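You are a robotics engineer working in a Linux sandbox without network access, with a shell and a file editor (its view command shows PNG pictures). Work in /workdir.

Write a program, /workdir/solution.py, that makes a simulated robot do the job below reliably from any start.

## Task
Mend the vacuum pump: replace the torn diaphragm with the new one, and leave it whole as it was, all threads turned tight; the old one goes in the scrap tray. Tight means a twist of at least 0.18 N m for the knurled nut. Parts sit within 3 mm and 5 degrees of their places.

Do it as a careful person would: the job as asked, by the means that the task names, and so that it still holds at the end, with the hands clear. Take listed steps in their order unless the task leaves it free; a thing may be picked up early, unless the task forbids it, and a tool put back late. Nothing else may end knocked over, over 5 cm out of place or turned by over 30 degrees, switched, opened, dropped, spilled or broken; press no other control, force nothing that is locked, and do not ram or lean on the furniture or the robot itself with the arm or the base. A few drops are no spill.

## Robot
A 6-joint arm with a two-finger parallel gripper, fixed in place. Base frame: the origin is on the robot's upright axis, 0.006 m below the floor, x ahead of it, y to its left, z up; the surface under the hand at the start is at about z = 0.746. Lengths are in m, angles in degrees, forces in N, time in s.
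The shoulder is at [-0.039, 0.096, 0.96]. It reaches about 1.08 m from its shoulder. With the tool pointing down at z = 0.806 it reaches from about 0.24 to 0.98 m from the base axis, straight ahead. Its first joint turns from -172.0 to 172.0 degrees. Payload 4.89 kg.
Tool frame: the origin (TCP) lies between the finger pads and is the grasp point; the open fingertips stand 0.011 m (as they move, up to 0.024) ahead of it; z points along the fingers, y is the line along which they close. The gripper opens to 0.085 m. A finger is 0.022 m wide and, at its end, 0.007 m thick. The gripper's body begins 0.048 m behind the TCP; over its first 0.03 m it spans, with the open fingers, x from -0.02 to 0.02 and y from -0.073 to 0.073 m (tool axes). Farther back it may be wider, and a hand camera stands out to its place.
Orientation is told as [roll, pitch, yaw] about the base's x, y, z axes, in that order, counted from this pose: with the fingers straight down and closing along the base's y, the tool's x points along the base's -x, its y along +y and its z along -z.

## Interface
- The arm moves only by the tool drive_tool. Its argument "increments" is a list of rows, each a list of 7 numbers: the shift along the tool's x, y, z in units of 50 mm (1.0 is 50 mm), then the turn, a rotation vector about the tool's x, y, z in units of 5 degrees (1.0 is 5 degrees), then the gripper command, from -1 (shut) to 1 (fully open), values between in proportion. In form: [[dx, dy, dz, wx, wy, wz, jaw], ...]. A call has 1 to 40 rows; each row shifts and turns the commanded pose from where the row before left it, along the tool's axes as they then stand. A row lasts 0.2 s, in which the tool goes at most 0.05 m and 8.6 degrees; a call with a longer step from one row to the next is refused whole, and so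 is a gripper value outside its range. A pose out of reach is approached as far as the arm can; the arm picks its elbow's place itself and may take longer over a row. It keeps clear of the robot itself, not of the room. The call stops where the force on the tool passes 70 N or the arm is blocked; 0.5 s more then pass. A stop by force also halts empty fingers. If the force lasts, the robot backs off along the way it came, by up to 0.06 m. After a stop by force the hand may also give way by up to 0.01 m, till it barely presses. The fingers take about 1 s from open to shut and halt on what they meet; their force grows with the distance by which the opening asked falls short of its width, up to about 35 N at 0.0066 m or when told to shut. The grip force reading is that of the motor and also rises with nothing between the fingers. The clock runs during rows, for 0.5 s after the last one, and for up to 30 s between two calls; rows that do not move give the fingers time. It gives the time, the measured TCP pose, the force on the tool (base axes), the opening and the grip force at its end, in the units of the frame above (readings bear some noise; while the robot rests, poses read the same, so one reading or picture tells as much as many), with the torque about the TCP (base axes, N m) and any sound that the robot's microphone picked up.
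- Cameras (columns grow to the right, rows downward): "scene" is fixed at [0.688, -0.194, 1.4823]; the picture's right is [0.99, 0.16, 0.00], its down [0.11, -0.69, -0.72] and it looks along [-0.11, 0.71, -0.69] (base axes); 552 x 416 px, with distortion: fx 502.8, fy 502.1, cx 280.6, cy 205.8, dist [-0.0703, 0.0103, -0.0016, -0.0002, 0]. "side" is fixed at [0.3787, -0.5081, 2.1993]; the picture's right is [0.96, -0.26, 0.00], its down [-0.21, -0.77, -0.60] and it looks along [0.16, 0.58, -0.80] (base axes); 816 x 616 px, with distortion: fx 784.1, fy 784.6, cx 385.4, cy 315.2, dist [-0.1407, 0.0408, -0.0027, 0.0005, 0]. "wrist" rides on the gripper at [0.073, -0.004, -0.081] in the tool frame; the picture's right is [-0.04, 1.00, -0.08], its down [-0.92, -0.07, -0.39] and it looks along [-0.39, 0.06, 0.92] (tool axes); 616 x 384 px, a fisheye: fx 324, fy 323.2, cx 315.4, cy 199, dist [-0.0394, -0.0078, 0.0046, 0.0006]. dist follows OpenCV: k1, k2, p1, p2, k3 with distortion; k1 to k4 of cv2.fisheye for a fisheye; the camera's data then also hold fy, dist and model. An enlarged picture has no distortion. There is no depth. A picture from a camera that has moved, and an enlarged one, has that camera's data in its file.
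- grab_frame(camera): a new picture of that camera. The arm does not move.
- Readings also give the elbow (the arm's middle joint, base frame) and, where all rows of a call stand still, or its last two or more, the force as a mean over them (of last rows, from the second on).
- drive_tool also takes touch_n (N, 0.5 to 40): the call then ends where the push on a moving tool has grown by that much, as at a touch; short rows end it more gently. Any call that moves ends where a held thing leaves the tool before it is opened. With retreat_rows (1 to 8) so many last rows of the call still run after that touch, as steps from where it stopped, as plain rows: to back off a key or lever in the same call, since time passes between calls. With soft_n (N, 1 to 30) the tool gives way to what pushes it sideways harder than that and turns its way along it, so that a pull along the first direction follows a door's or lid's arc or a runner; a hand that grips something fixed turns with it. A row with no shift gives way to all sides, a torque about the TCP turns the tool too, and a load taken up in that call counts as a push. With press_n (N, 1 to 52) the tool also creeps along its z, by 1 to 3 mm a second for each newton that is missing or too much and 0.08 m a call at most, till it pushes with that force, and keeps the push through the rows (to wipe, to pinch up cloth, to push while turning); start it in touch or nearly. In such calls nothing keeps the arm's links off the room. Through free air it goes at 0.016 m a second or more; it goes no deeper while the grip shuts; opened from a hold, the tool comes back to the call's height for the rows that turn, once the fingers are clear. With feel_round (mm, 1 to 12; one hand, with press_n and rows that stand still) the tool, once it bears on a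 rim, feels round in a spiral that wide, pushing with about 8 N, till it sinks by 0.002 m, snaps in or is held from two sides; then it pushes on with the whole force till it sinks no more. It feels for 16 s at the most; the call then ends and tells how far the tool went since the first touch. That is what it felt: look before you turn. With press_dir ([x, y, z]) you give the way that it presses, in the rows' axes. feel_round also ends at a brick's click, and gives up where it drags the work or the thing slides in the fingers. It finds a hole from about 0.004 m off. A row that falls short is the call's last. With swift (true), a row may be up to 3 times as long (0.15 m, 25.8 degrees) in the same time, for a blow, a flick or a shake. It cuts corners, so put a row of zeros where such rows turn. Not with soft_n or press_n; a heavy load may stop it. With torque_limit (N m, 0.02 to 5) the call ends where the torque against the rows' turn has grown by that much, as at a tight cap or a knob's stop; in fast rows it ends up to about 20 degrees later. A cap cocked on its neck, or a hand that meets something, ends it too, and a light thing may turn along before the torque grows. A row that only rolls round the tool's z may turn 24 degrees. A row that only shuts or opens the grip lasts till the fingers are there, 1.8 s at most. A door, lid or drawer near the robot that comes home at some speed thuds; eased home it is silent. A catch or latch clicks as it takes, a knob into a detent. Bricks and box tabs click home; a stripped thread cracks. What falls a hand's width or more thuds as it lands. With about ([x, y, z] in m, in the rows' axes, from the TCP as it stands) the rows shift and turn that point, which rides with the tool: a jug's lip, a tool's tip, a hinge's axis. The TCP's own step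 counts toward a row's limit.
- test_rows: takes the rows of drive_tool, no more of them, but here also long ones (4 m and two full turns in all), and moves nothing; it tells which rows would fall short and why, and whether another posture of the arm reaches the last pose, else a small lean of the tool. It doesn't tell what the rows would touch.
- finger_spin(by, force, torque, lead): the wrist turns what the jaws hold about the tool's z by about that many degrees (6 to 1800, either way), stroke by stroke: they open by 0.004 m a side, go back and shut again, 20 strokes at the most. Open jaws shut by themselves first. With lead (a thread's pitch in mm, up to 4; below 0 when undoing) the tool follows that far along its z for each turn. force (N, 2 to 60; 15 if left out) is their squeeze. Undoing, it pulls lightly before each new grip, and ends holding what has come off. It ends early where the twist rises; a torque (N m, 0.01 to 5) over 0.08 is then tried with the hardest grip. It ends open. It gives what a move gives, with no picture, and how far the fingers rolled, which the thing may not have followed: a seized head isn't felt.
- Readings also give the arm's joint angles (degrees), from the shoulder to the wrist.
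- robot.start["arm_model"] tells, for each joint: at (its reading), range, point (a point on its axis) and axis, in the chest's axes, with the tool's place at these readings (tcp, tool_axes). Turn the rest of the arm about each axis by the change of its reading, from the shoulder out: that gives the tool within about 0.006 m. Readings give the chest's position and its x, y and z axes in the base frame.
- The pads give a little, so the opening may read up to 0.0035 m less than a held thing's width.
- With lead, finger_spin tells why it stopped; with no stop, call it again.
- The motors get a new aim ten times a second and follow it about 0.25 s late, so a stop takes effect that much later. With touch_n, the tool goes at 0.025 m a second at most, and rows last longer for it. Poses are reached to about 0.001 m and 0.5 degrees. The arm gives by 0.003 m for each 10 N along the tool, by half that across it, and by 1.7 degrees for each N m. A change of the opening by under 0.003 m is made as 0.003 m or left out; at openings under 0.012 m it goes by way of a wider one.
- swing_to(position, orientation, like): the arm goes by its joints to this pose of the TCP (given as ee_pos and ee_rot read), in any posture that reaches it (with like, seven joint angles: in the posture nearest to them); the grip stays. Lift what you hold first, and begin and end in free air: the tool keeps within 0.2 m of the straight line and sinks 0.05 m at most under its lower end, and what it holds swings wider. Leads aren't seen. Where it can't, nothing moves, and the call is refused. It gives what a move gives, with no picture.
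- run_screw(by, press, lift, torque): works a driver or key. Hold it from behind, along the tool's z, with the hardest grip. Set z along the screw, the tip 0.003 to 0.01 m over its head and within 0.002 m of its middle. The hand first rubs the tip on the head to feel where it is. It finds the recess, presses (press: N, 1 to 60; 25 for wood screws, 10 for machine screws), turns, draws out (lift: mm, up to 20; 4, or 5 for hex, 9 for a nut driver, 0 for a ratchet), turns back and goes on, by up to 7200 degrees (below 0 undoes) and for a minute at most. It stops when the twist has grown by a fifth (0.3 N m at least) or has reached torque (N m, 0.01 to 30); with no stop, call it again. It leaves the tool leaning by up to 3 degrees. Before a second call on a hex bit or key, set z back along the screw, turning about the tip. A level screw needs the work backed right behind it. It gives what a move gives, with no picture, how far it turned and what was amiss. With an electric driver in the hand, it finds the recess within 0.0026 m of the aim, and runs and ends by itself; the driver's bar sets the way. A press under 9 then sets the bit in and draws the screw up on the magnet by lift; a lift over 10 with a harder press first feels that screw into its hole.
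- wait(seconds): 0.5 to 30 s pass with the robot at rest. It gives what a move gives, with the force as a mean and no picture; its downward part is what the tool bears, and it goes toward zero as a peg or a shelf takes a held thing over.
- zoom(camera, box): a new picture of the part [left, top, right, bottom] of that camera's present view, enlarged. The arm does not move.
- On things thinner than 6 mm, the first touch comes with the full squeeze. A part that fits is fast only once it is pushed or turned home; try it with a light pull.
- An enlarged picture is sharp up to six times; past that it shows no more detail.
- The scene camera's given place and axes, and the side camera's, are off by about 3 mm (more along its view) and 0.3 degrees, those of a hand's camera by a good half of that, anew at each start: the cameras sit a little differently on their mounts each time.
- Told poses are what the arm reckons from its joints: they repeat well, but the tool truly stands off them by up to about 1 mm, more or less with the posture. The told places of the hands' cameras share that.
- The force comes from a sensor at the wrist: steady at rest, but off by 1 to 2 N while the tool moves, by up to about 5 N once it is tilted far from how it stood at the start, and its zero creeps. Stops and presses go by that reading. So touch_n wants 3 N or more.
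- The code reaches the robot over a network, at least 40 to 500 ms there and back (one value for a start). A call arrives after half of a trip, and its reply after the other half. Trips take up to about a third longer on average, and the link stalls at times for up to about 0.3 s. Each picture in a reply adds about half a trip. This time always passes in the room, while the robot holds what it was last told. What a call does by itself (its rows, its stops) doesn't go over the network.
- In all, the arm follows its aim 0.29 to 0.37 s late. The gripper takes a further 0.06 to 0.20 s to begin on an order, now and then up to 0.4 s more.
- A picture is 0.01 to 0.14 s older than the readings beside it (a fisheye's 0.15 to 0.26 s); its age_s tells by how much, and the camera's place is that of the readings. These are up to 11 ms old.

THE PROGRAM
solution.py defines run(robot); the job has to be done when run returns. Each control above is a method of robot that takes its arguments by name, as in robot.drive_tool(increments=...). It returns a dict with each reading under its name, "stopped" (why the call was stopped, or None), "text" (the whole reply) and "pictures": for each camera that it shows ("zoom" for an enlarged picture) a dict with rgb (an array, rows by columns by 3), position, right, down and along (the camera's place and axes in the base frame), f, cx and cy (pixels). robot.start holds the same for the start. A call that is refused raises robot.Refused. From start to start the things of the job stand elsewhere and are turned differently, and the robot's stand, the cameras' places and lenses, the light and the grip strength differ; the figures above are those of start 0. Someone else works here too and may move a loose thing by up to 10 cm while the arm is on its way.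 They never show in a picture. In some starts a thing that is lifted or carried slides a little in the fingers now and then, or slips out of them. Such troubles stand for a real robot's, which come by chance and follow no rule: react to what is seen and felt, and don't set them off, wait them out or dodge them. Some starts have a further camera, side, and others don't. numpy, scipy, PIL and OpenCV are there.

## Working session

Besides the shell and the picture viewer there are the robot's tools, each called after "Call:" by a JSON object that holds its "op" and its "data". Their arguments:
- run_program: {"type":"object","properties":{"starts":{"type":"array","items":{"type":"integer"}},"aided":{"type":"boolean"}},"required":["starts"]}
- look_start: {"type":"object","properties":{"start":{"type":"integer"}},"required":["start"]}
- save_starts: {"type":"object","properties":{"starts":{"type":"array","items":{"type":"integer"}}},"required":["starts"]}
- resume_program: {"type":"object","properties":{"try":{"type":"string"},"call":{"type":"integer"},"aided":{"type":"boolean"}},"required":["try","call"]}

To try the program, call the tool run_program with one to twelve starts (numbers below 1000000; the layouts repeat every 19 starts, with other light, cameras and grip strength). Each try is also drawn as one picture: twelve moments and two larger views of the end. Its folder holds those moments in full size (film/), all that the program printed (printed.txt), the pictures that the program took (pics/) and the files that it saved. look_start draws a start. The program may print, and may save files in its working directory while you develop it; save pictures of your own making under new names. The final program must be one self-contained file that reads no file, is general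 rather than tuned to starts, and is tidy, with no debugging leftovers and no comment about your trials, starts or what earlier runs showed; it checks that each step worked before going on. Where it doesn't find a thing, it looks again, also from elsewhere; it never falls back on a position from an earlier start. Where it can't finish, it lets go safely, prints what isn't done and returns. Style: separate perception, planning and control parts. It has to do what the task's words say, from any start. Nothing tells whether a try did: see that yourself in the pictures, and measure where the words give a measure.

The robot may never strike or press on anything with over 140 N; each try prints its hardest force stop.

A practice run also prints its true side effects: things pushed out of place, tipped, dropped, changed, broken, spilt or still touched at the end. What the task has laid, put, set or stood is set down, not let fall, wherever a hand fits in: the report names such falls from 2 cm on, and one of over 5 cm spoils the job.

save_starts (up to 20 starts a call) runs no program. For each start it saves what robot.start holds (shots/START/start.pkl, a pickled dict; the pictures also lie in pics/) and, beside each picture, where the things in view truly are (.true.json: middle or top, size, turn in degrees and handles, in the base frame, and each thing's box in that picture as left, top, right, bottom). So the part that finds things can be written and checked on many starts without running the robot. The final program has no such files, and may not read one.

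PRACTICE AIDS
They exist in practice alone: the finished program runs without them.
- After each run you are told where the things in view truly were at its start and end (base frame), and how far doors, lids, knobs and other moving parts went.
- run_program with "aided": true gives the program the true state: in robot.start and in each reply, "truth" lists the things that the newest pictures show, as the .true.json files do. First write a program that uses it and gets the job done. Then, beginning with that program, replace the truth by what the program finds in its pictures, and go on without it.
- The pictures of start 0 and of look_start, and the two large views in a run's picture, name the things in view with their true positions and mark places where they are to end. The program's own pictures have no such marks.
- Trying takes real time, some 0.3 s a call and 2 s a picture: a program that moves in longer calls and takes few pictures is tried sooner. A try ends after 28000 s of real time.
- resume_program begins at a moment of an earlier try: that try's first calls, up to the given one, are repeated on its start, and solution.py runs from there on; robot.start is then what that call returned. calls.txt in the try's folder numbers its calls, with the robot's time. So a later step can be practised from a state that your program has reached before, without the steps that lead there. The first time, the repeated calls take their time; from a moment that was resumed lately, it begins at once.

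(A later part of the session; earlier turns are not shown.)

```bash
cd /workdir && sed -n '130,141p;340,349p;536,546p' runs/021_start115/printed.txt | cut -c1-200; ls runs/021_start115/pics | grep png | tr '\n' ' ' | cut -c1-1800; cat dev/show2.py; cat src/3_vision.py
```

```text
  107 drive_ 8 t 519.4 0.4742 -0.065 1.0838 R 0.2 -0.4 1.4 F 1.1 0.3 -0.1 Tz -0.02 op 0.0504 0.0 j6 -29.1 
  108 grab_frame wrist
  109 drive_ 14 t 523.9 0.6165 -0.123 0.9732 R -0.2 -0.2 -89.0 F 0.4 -0.4 0.3 Tz -0.01 op 0.0504 0.1 j6 63.0 
  110 drive_ 1 t 525.5 0.6164 -0.123 0.9732 R -0.2 -0.2 -89.0 F 0.3 -0.2 0.3 Tz -0.01 op 0.0684 0.1 j6 63.0 
  111 zoom wrist [215, 0, 426, 211]
  112 drive_ 5 t 528.0 0.6151 -0.0736 0.9088 R 0.2 0.2 -89.0 F 0.6 -0.3 0.5 Tz -0.01 op 0.0684 0.0 j6 67.5 
  113 drive_ 9 touch_=10.0 t 530.8 0.6149 -0.0739 0.8826 R 0.0 -0.3 -88.5 F 0.4 0.1 0.3 Tz -0.02 op 0.0684 0.1 j6 67.2 
  114 zoom wrist [161, 11, 456, 306]
# near 0.2s pump head 285.0 0.68
# around 19.0s (np.float64(325.0), 0.78, [0.615, -0.062, 0.802], 180.0) TRUE []
# inspect 19.4s pump head [0.6154, -0.0618, 0.8133] moved [0.2, 0.0, 22.0] home [-0.0, 0.2, 22.0] tilt 180.0 
# pick pump head  lean 0 yaw -90.0 room 14.2
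  281 drive_ 5 t 963.4 0.4883 -0.2917 0.908 R 0.3 59.7 -116.4 F 0.8 0.9 1.8 Tz 0.05 op 0.068 0.0 j6 29.5 
  282 drive_ 32 t 970.8 0.5318 -0.2104 0.9242 R 0.2 -0.1 62.6 F 0.4 -0.4 0.3 Tz -0.02 op 0.068 0.1 j6 -101.7 
  283 zoom wrist [215, 0, 425, 210]
  284 drive_ 4 t 973.1 0.5086 -0.2527 0.9087 R 0.2 -0.1 63.0 F 1.8 0.3 0.4 Tz -0.02 op 0.068 0.2 j6 -107.6 
  285 drive_ 21 touch_=10.0 t 978.3 0.5086 -0.2531 0.8344 R -0.3 0.3 63.1 F 0.9 0.1 0.1 Tz -0.01 op 0.068 0.1 j6 -107.5 
  286 zoom wrist [163, 13, 454, 304]
# near 0.2s pump head 228.0 0.59
# around 6.7s (np.float64(398.0), 0.72, [0.502, -0.265, 0.75], 1.0) TRUE []
# inspect 7.1s pump head [0.5022, -0.2645, 0.7385] moved [-0.9, -0.8, -1.9] home [200.2, -117.2, -52.8] tilt 0.6 
# pick pump head  lean 0 yaw 62.0 room 89.8
  445 drive_ 5 t 1457.9 0.4904 -0.2917 0.9086 R 0.2 59.9 -116.2 F 0.5 0.2 2.3 Tz 0.07 op 0.068 0.1 j6 29.3 
  446 drive_ 32 t 1465.3 0.5311 -0.2092 0.9243 R 0.2 0.4 63.4 F 0.9 -0.4 0.1 Tz -0.01 op 0.068 0.0 j6 -102.2 
  447 zoom wrist [214, 0, 424, 209]
  448 drive_ 4 t 1467.7 0.5092 -0.2529 0.9085 R -0.2 -0.2 63.4 F 1.2 0.1 0.5 Tz 0.01 op 0.068 0.1 j6 -108.0 
  449 drive_ 21 touch_=10.0 t 1472.9 0.5092 -0.2528 0.8339 R 0.3 -0.1 63.4 F 1.2 0.3 0.3 Tz 0.0 op 0.068 0.0 j6 -107.9 
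  450 zoom wrist [161, 12, 453, 304]
# near 0.2s pump head 236.0 0.62
# around 17.8s (np.float64(393.0), 0.69, [0.504, -0.264, 0.75], 0.0) TRUE []
# inspect 18.2s pump head [0.5039, -0.264, 0.7384] moved [0.3, -0.2, -2.4] home [199.8, -115.5, -52.9] tilt 0.0 
# pick pump head  lean 0 yaw 63.0 room 87.7
  451 drive_ 13 touch_=10.0 t 1495.2 0.504 -0.2639 0.7946 R -0.2 0.1 64.3 F 1.1 -0.2 0.8 Tz 0.0 op 0.068 0.1 j6 -110.0 
000_scene.png 000_side.png 000_wrist.png 002_scene.png 003_zoom.png 006_zoom.png 010_zoom.png 015_zoom.png 020_zoom.png 035_wrist.png 037_wrist.png 041_zoom.png 043_zoom.png 079_zoom.png 082_zoom.png 085_wrist.png 087_zoom.png 089_zoom.png 124_zoom.png 127_zoom.png 131_wrist.png 134_zoom.png 137_zoom.png 154_zoom.png 157_zoom.png 161_zoom.png 164_zoom.png 181_wrist.png 195_zoom.png 198_zoom.png 201_wrist.png 204_zoom.png 207_zoom.png 216_zoom.png 230_zoom.png 233_zoom.png 237_zoom.png 241_zoom.png 268_zoom.png 271_zoom.png 299_zoom.png 301_zoom.png 317_zoom.png 320_zoom.png 337_zoom.png 349_zoom.png 369_zoom.png 372_zoom.png 388_zoom.png 398_zoom.png 424_zoom.png 427_zoom.png 445_zoom.png 448_zoom.png 468_zoom.png 470_zoom.png 489_zoom.png 492_zoom.png 500_zoom.png 508_zoom.png 511_zoom.png 516_zoom.png 519_zoom.png 536_zoom.png 548_zoom.png 550_zoom.png 553_zoom.png 556_zoom.png 567_zoom.png 582_zoom.png 584_zoom.png 586_zoom.png 589_zoom.png 608_zoom.png 611_zoom.png 614_zoom.png 616_zoom.png 635_zoom.png 637_zoom.png 639_zoom.png 642_zoom.png 646_wrist.png 
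from cases import *
C={c['id']:c for f in glob.glob('dev/cases0*.pkl') for c in pickle.load(open(f,'rb'))}
import os
if os.path.exists('dev/found.pkl'):
    for k,f in pickle.load(open('dev/found.pkl','rb')).items(): C[k]['found']=f
def crop(v,b,others,size=250,draw=True):
    p=b.middle; u=v.project(p); r=max(2.0*b.radius,0.03)/v.pixel_size(p); k=size/(2*r)
    M=np.array([[k,0,size/2-k*u[0]],[0,k,size/2-k*u[1]]])
    im=cv2.warpAffine((255*(v.rgb/255)**.8).astype(np.uint8),M,(size,size),flags=cv2.INTER_CUBIC)
    if draw:
        pts,_=v.visible_edges(b,others); w=b.pose.apply(b.scale*pts); s=v.sees(w)
        for q,ok in zip(v.project(w)@M[:,:2].T+M[:,2],s): cv2.circle(im,tuple(int(x) for x in q.round()),0,(0,255,0) if ok else (255,0,0),-1)
    return im
if __name__=='__main__':
    ims=[];L=[]
    for k in sys.argv[2:]:
        k,_,j=k.partition(':'); c=C['014-'+k]; V,B,part=setup(c); F=PartFinder(V,B,part); m,b,s=c['found'][int(j or 0)]; b=body(b)
        for v in F.views: ims.append(crop(v,b,F.others)); L.append('%s %d %.2f'%(k,b.tilt,s))
    tile(ims,int(sys.argv[1]),250,labels=L)
# ======================================================================================
# Perception
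# ======================================================================================

BENCH_Z = 0.746             # the bench's rough height, until it has been measured
FAINT, LIKELY, CERTAIN = 0.38, 0.52, 0.7    # values of Fit.support
QUARTER_TURN = np.array([[0, 1], [-1, 0]])


class Fit(NamedTuple):
    """A body laid onto pictures."""

    merit: float            # ranks it among its rivals
    body: Body
    support: float = 0.0    # the share of its edges that the pictures confirm


def strongest(fits):
    return max(fits, key=lambda fit: fit.merit)


def placed_apart(body, other):
    return apart(body.middle, other.middle)


def turned_apart(body, other):
    return misfit(body.pose, other.pose)[1]


def distinct(fits, spacing, measure=placed_apart):
    """The fits in order of merit, without those within spacing of a better one."""
    kept = []
    for fit in sorted(fits, key=lambda fit: -fit.merit)[:300]:
        if len(kept) < 30 and all(measure(fit.body, other.body) > spacing for other in kept):
            kept.append(fit)
    return kept


class View:
    """A picture, its camera, and the hand and its load where they may hide part of it."""

    def __init__(self, picture, correction=None, hand=()):
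        self.rgb = picture["rgb"].astype(np.float32)
        axes = np.column_stack([picture[name] for name in ("right", "down", "along")])
        self.camera = Pose(np.asarray(picture["position"], float),
                           Rotation.from_matrix(axes).as_matrix())
        if correction is not None:
            self.camera = self.camera @ correction
        self.focal = np.array([picture["f"], picture.get("fy", picture["f"])])
        self.centre = np.array([picture["cx"], picture["cy"]])
        self.distortion = picture.get("dist")
        self.fisheye = picture.get("model") == "fisheye"
        self.size = np.array(self.rgb.shape[1::-1])
        self.hand = hand

    def project(self, points, camera=None):
        local = (camera or self.camera).local(np.asarray(points))
        if self.fisheye:
            angle = np.minimum(np.arctan2(length(local[..., :2]), local[..., 2]), 1.5)
            bent = angle * np.polyval([*self.distortion[3::-1], 1], angle ** 2)
            return unit(local[..., :2]) * bent[..., None] * self.focal + self.centre
        flat = local[..., :2] / np.maximum(local[..., 2:], 1e-4)
        if self.distortion is not None:
            k1, k2, p1, p2, k3 = self.distortion
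            x, y = np.clip(flat[..., 0], -1, 1), np.clip(flat[..., 1], -1, 1)
            r2 = x * x + y * y
            flat = flat * np.polyval([k3, k2, k1, 1], r2)[..., None] + np.stack(
                [2 * p1 * x * y + p2 * (r2 + 2 * x * x), p1 * (r2 + 2 * y * y) + 2 * p2 * x * y], -1)
        return flat * self.focal + self.centre

    def shows(self, pixels, margin=2):
        inside = np.all((pixels >= margin) & (pixels <= self.size - 1 - margin), axis=-1)
        if self.fisheye:
            inside &= length(pixels - self.size / 2) < 0.47 * self.size[0]
        return inside

    def pixel_size(self, points):
        return length(points - self.camera.position) / self.focal[0]

    @cached_property
    def slopes(self):
        smooth = cv2.GaussianBlur(self.rgb, (0, 0), 0.9)
        return [cv2.Sobel(smooth, cv2.CV_32F, *order, scale=1 / 8) for order in ((1, 0), (0, 1))]

    @cached_property
    def brightness(self):
        return np.percentile(self.rgb.mean(axis=2), 85)

    @cached_property
    def grain(self):
        """The slope that noise and texture alone give."""
        return max(0.3, float(np.median(np.hypot(*map(length, self.slopes))[::3, ::3])))

    @cached_property
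    def cover(self):
        """For each pixel, the distance from which the hand hides things."""
        cover = np.full(self.rgb.shape[:2], 9.0, np.float32)
        for hand in self.hand:
            for solid in hand.shape.solids:
                rim = replace(hand, shape=Shape((solid,))).outline
                rim = rim[self.camera.local(rim)[:, 2] > 0.015]
                if len(rim) > 2:
                    outline = cv2.convexHull(np.round(self.project(rim)).astype(np.int32))
                    patch = cv2.fillConvexPoly(np.zeros(cover.shape, np.uint8), outline, 1) > 0
                    cover[patch] = np.minimum(cover[patch], length(rim - self.camera.position).min())
        return cv2.erode(cover, np.ones((5, 5), np.uint8))

    def without(self, bodies):
        """The same view with the edges of known bodies blanked out."""
        view = copy(self)
        view.cover = self.cover.copy()
        for body in bodies:
            points, ways = self.visible_edges(body, bodies)
            ends = [self.project(body.pose.apply(body.scale * (points + side * ways)))
                    for side in (-2, 2)]
            width = int(1.6 * MM / self.pixel_size(body.middle)) + 2
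            cv2.polylines(view.cover, list(np.stack(ends, 1).clip(-9999, 9999).round().astype(np.int32)),
                          False, 0.0, width)
        return view

    def sees(self, points, camera=None):
        """Which points are in the picture and not covered."""
        pixels = self.project(points, camera)
        clear = sample(self.cover, pixels) > length(points - self.camera.position)
        return self.shows(pixels) & clear

    def visible_edges(self, body, others=()):
        """The edge points in sight, thinned where they crowd, and their directions, in body axes."""
        eye = self.camera.position
        points, ways = body.shape.edges(body.local(eye))
        world = body.pose.apply(body.scale * points)
        proud = world + 1.5 * MM * unit(eye - world)
        hidden = [body.hides(world, eye), *(other.hides(proud, eye) for other in others)]
        keep = np.flatnonzero(~np.any(hidden, axis=0))
        cells = np.round(self.project(world[keep]) * self.pixel_size(body.position) / (0.8 * MM))
        keep = keep[np.unique(cells @ [1, 1j], return_index=True)[1]]
        return points[keep], ways[keep]

    def nearest_edges(self, pixels, normals, reach):
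        """Offsets along the normals to the best edge near each pixel, and whether there is one."""
        offsets = np.arange(-np.ceil(reach) - 1, np.ceil(reach) + 1.1, 0.5)
        probes = pixels[:, None] + offsets[:, None] * normals[:, None]
        beside = [probes + step * normals[:, None] @ QUARTER_TURN for step in (-2, 0, 2)]
        right, down = (sum(sample(slope, row) for row in beside) / 3 for slope in self.slopes)
        nx, ny = normals[:, 0, None, None], normals[:, 1, None, None]
        across, along = length(right * nx + down * ny), length(down * nx - right * ny)
        before, here, after = across[:, :-2], across[:, 1:-1], across[:, 2:]
        peaks = (here >= before) & (here > after) & (here > 1.8 * self.grain) & (here > along[:, 1:-1])
        merit = peaks * here / (here + 6 * self.grain) * np.exp(-(offsets[1:-1] / reach) ** 2)
        best = np.arange(len(pixels)), merit.argmax(axis=1)
        bend = np.minimum(before[best] - 2 * here[best] + after[best], -1e-6)
        found = merit[best] > 0
        return offsets[1:-1][best[1]] + found * 0.25 * (before[best] - after[best]) / bend, found


def sample(image, pixels):
    where = np.clip(pixels, -5, 5000).astype(np.float32)
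    if where.ndim == 2:
        return sample(image, where[None])[0] if len(where) else image[0, :0]
    return cv2.remap(image, where, None, cv2.INTER_LINEAR, borderMode=cv2.BORDER_REPLICATE)


def fit_edges(views, arrange, spread, reach, others=(), remount=None):
    """Adjust values until the edges of the bodies arrange(values) lie on the pictures' edges.

    spread tells how far from zero each value may be expected, reach how far off the edges may
    be at first; remount(values), if given, corrects the cameras along the way.
    Returns the values and the fit of the first body, with the merit and support of them all.
    """
    spread = np.asarray(spread, float)
    values = np.zeros(len(spread))

    def camera_of(view, at):
        return view.camera @ remount(at) if remount else view.camera

    def along_normals(at):
        bodies = arrange(at)
        return np.concatenate([
            (view.project(bodies[k].pose.apply(bodies[k].scale * points), camera_of(view, at))
             * normals).sum(axis=1) for view, k, points, normals in probes])

    for reach in [*np.geomspace(reach, 0.7 * MM, 5), 0.7 * MM]:
        bodies, probes, results = arrange(values), [], []
        for view, (k, body) in product(views, enumerate(bodies)):
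            points, ways = view.visible_edges(body, [*bodies[:k], *bodies[k + 1:], *others])
            camera, world = camera_of(view, values), body.pose.apply(body.scale * points)
            seen = view.sees(world, camera)
            if seen.sum() < 8:
                continue
            pixels = view.project(world[seen], camera)
            ahead = view.project(world[seen] + 1e-4 * ways[seen] @ body.pose.axes.T, camera)
            normals = unit(ahead - pixels) @ QUARTER_TURN
            pixel = view.pixel_size(world[seen]).mean()
            window = max(reach / pixel, 1.5)
            offsets, found = view.nearest_edges(pixels, normals, window)
            probes.append((view, k, points[seen], normals))
            results.append([offsets, found, np.full(len(found), window)])
        if not probes:
            return values, Fit(0.0, bodies[0])
        offsets, found, window = np.hstack(results)
        now = along_normals(values)
        slope = np.column_stack([(along_normals(values + 0.01 * step) - now) / 0.01
                                 for step in np.diag(spread)])
        change = np.zeros(len(spread))
        for _ in range(6):
            miss = (offsets - slope @ change) / (0.45 * window)
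            weighted = slope.T * (found / (1 + miss ** 2) ** 2 / (0.7 * window) ** 2)
            change = np.linalg.solve(weighted @ slope + np.eye(len(spread)),
                                     weighted @ offsets - values / np.maximum(spread, 1e-12))
        values = values + change * spread
    confirmed = (found > 0) & (np.abs(miss) < 1.5)
    support = weakest_share(confirmed, np.vstack([normals for *_, normals in probes]))
    return values, Fit(2.0 * confirmed.sum() - len(found), arrange(values)[0], support)


def weakest_share(confirmed, normals):
    """The confirmed share of the edge points, among those that run the way that fares worst."""
    angles = np.radians(np.arange(0, 180, 15))
    weights = (normals @ [np.cos(angles), np.sin(angles)]) ** 2
    return float(np.min(confirmed @ weights / np.maximum(weights.sum(axis=0), 35)))


def nudged(body, values):
    """The body shifted by values[:3], turned by values[3:6] and grown by values[6]."""
    pose = Pose(body.position + values[:3], turn(values[3:6]) @ body.pose.axes)
    return Body(body.shape, pose, body.scale * (1 + values[6]))


def refine(views, body, reach, others=(), rise=MM, lean=0.0, grow=0.0):
    """Fit a body that is roughly in place."""
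    return fit_edges(views, lambda values: [nudged(body, values)],
                     [2 * reach, 2 * reach, rise, lean, lean, 5.0, grow], reach, others)[1]


class Plan:
    """A picture redrawn as seen from straight above, true to scale at one height."""

    def __init__(self, view, centre, radius, cell):
        self.view, self.centre, self.cell = view, np.asarray(centre, float), cell
        self.half = int(np.ceil(radius / cell))
        steps = np.arange(-self.half, self.half + 1) * cell
        self.points = self.centre + steps[None, :, None] * X + steps[:, None, None] * Y
        blur = max(0.3, 0.45 * cell / view.pixel_size(self.centre))
        self.rgb = sample(cv2.GaussianBlur(view.rgb, (0, 0), blur), view.project(self.points))
        self.seen = view.sees(self.points)

    def cells(self, points):
        """Column and row at which points of any height appear."""
        eye = self.view.camera.position
        onto = eye + (points - eye) * ((self.centre[2] - eye[2]) / (points[..., 2:] - eye[2]))
        return (onto - self.centre)[..., :2] / self.cell + self.half

    @cached_property
    def edge_ways(self):
        """Edge directions as doubled-angle vectors, of length near 1 on every clear edge."""
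        right, down = (cv2.Sobel(self.rgb, cv2.CV_32F, *order) for order in ((1, 0), (0, 1)))
        power = (right ** 2 + down ** 2).sum(axis=2)
        floor = 8 * max(np.percentile(power[self.seen], 40), 10) if self.seen.any() else 1
        doubled = np.dstack([(right ** 2 - down ** 2).sum(axis=2), 2 * (right * down).sum(axis=2)])
        doubled *= (self.seen / (power + floor))[..., None]
        return cv2.GaussianBlur(doubled.astype(np.float32), (0, 0), 0.8)

    def match(self, body, radius, others=()):
        """Slide the body sideways to where its edges agree best with the picture's."""
        points, ways = self.view.visible_edges(body, others)
        if len(points) < 20:
            return Fit(0.0, body)
        world = body.pose.apply(body.scale * points)
        cells = self.cells(world)
        dx, dy = unit(self.cells(world + 1e-4 * ways @ body.pose.axes.T) - cells).T
        cells = np.round(cells).astype(int)
        low, span, slide = cells.min(axis=0), np.ptp(cells, axis=0) + 1, int(radius / self.cell) + 1
        template = np.zeros((span[1], span[0], 2), np.float32)
        np.add.at(template, (cells[:, 1] - low[1], cells[:, 0] - low[0]),
                  np.column_stack([dy * dy - dx * dx, -2 * dx * dy]) / len(cells))
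        window = cv2.warpAffine(self.edge_ways, np.column_stack([np.eye(2), slide - low]),
                                tuple(map(int, span + 2 * slide)), flags=cv2.INTER_NEAREST)
        _, merit, _, best = cv2.minMaxLoc(cv2.matchTemplate(window, template, cv2.TM_CCORR))
        shift = np.append(np.subtract(best, slide) * self.cell, 0)
        return Fit(merit, body.shifted(shift))

    def blobs(self, mask, thinnest):
        """The points of each patch of the mask that is at least so thick."""
        size = max(3, int(thinnest / self.cell) | 1)
        filled = ndimage.binary_fill_holes(mask & self.seen)
        solid = cv2.morphologyEx(filled.astype(np.uint8), cv2.MORPH_OPEN,
                                 cv2.getStructuringElement(cv2.MORPH_ELLIPSE, (size, size)))
        count, labels = cv2.connectedComponents(solid)
        return [self.points[labels == label] for label in range(1, count)]
```

```bash
cd /workdir && cat dev/cases.py; cat dev/g3.py; ls dev; ls runs | tr '\n' ' ' | cut -c1-3000
```

```text
import sys,pickle,glob,time; sys.path.insert(0,'dev')
from core import *
import core
from data import tile,overlay
def body(b): return b and Body(getattr(core,b[0]) if isinstance(b[0],str) else tray_shape(*b[0]),Pose(b[1],b[2]),b[3])
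def centre_of(b): o=b.outline; return (o.min(0)+o.max(0))/2
def collect(pat,out):
    C=[]
    for run in sorted(glob.glob('runs/'+pat)):
        rec=pickle.load(open(run+'/rec.pkl','rb'))
        for j,c in enumerate(pickle.load(open(run+'/cases.pkl','rb'))):
            c['id']='%s.%d'%(run[5:].replace('_start','-'),j); c['pics']=[]
            key=c['part'].split()[-1] if 'diaph' not in c['part'] else c['part']
            tr=[]
            for i in c['calls']:
                o=[o for _,_,o in rec[:i] if 'ee_pos' in o][-1]; c['pics'].append((rec[i][2]['pictures']['zoom'],o['ee_pos'],o['ee_rot'],o['opening']))
                tr.append([t for t in (o.get('truth') or [])+(rec[i][2].get('truth') or []) if key in t['name']])
            others=[body(b) for (b,l),n in zip(c['parts'],('motor-side nut','hose-side nut')) if n!=c['part'] and not l] if key=='nut' else []
            T=[t for t in tr[1] if not any(length(centre_of(b)-t['centre'])<0.012 for b in others)]
            t=min(T,key=lambda t:apart(np.array(t['centre']),c['centre']),default=None)
            c['moved']=bool(t) and not any(length(np.subtract(u['centre'],t['centre']))<0.003 for u in tr[0])
            c['true']=t; c['all']=tr[1]; c['inside']=bool(t) and apart(np.array(t['centre']),c['centre'])<c['radius'] and t['centre'][2]>0.7
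            C.append(c)
    pickle.dump(C,open(out,'wb')); return C
def setup(c):
    B=Bench(body(c['pump'])); B.tray=body(c['tray'])
    for p,(b,l) in zip((*B.nuts,B.head,B.torn,B.new),c['parts']):
        p.body,p.lost=body(b),l
        if p.name==c['part']: part=p
    V=[View(dict(p,rgb=cv2.imdecode(p['rgb'],1)),Pose(*c['corr']),[hand_body(Pose(np.array(pos),Rotation.from_euler('xyz',rot,degrees=True).as_matrix()@POINTING_DOWN),op)]) for p,pos,rot,op in c['pics']]
    return V,B,part
def verdict(c,fits):
    t=c['true']; ok=[i for i,f in enumerate(fits) if t and length(centre_of(f.body)-t['centre'])<0.009]
    if c['inside'] and not c['moved']:
        if not ok: return 'MISS'
        if abs(fits[ok[0]].body.tilt-t['tilt'])>9: return 'TILT'
        return 'ok' if ok[0]==0 else 'RANK'
    return 'none' if not fits else 'ok+' if ok[:1]==[0] else 'FALSE'
if __name__=='__main__':
    C=collect(sys.argv[1],sys.argv[2]); from collections import Counter; N=Counter()
    for c in C:
        fits=[Fit(m,body(b),s) for m,b,s in c['found']]; v=verdict(c,fits); N[c['part'].split()[-1],c['radius'],v]+=1
        if v in('MISS','TILT') or (v=='FALSE' and c['radius']<.05): print(c['id'],c['part'],c['radius'],v,c['true'] and (c['true']['centre'],c['true']['tilt']),[(f.merit,round(f.support,2),round(f.body.tilt)) for f in fits[:2]])
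    print(sorted(N.items()))
from cases import *
from collections import Counter
from multiprocessing import Pool
cv2.setNumThreads(1)
C=[c for f in sorted(glob.glob('dev/cases0*.pkl')) for c in pickle.load(open(f,'rb'))]
C=[c for i,c in enumerate(C) if c['inside'] or (c['found'] and i%2==0)]
if len(sys.argv)>1: C=[c for c in C if eval(sys.argv[1])]
def one(c):
    V,B,part=setup(c); t=time.process_time(); fits=PartFinder(V,B,part).around(c['centre'],c['radius'])
    return [(f.merit,({id(NUT):'NUT',id(HEAD):'HEAD',id(DIAPHRAGM):'DIAPHRAGM'}[id(f.body.shape)],f.body.position,f.body.pose.axes,f.body.scale),f.support) for f in fits],time.process_time()-t
with Pool(2) as p: R=p.map(one,C,1)
N=Counter(); S={}
for c,(found,t) in zip(C,R):
    c['found']=found; fits=[Fit(m,body(b),s) for m,b,s in found]; v=verdict(c,fits); k=c['part'].split()[-1]; N[k,c['radius'],v]+=1
    for f in fits[:2]:
        true=any(length(centre_of(f.body)-t['centre'])<0.009 for t in c['all']); S.setdefault((k,c['radius'],true),[]).append(int(100*f.support))
    if v not in('ok','ok+','none'): print(c['id'],k,c['radius'],v,c['true'] and c['true']['tilt'],[(int(f.merit),round(f.support,2),round(f.body.tilt)) for f in fits[:2]])
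print(' '.join('%s/%s/%s=%d'%(k[0][:4],k[1],k[2],N[k]) for k in sorted(N)),'mean t %.1f'%np.mean([t for _,t in R]))
for k in sorted(S): print(k,*sorted(S[k]))
pickle.dump({c['id']:c['found'] for c in C},open('dev/found.pkl','wb'))
base.py
cases.py
cases014.pkl
core.py
d3.py
data.py
dims.py
dims2.py
e1.py
ed.py
f1.py
f2.py
f3.py
f4.py
f5.py
f6.py
f7.py
f8.py
follow.py
foot.py
found.pkl
g1.py
g2.py
g3.py
g4.py
g5.py
lay.py
lg.sh
loads_a.pkl
loads_b.pkl
m_scene0.png
m_scene1.png
m_wrist0.png
m_wrist1.png
mont.py
p1.py
proof.py
r1.py
r2.py
show.py
show2.py
slips.py
sol013.py
src013
src014
src015
sum.sh
t.png
t2.png
tile.py
tw.py
u1.py
wrap.py
x_drop.py
x_short.py
x_twist.py
002_start0 003_start0 004_start0 005_start0 006_start0 007_start0 008_start1 008_start2 008_start3 008_start4 009_start10 009_start11 009_start12 009_start13 009_start14 009_start15 009_start16 009_start5 009_start6 009_start7 009_start8 009_start9 012_start1 012_start7 013_start1 013_start10 013_start11 013_start12 013_start14 013_start16 013_start17 013_start3 013_start5 013_start7 013_start8 013_start9 014_start0 014_start11 014_start13 014_start14 014_start15 014_start18 014_start2 014_start20 014_start24 014_start4 014_start6 014_start9 015_start100 015_start101 015_start102 015_start103 015_start104 015_start105 015_start106 015_start107 015_start108 015_start109 015_start110 015_start111 016_start101 017_start102 018_start101 019_start102 020_start105 021_start112 021_start113 021_start114 021_start115 021_start116 021_start117 021_start118 021_start119 021_start120 021_start121 021_start122 021_start123 
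```

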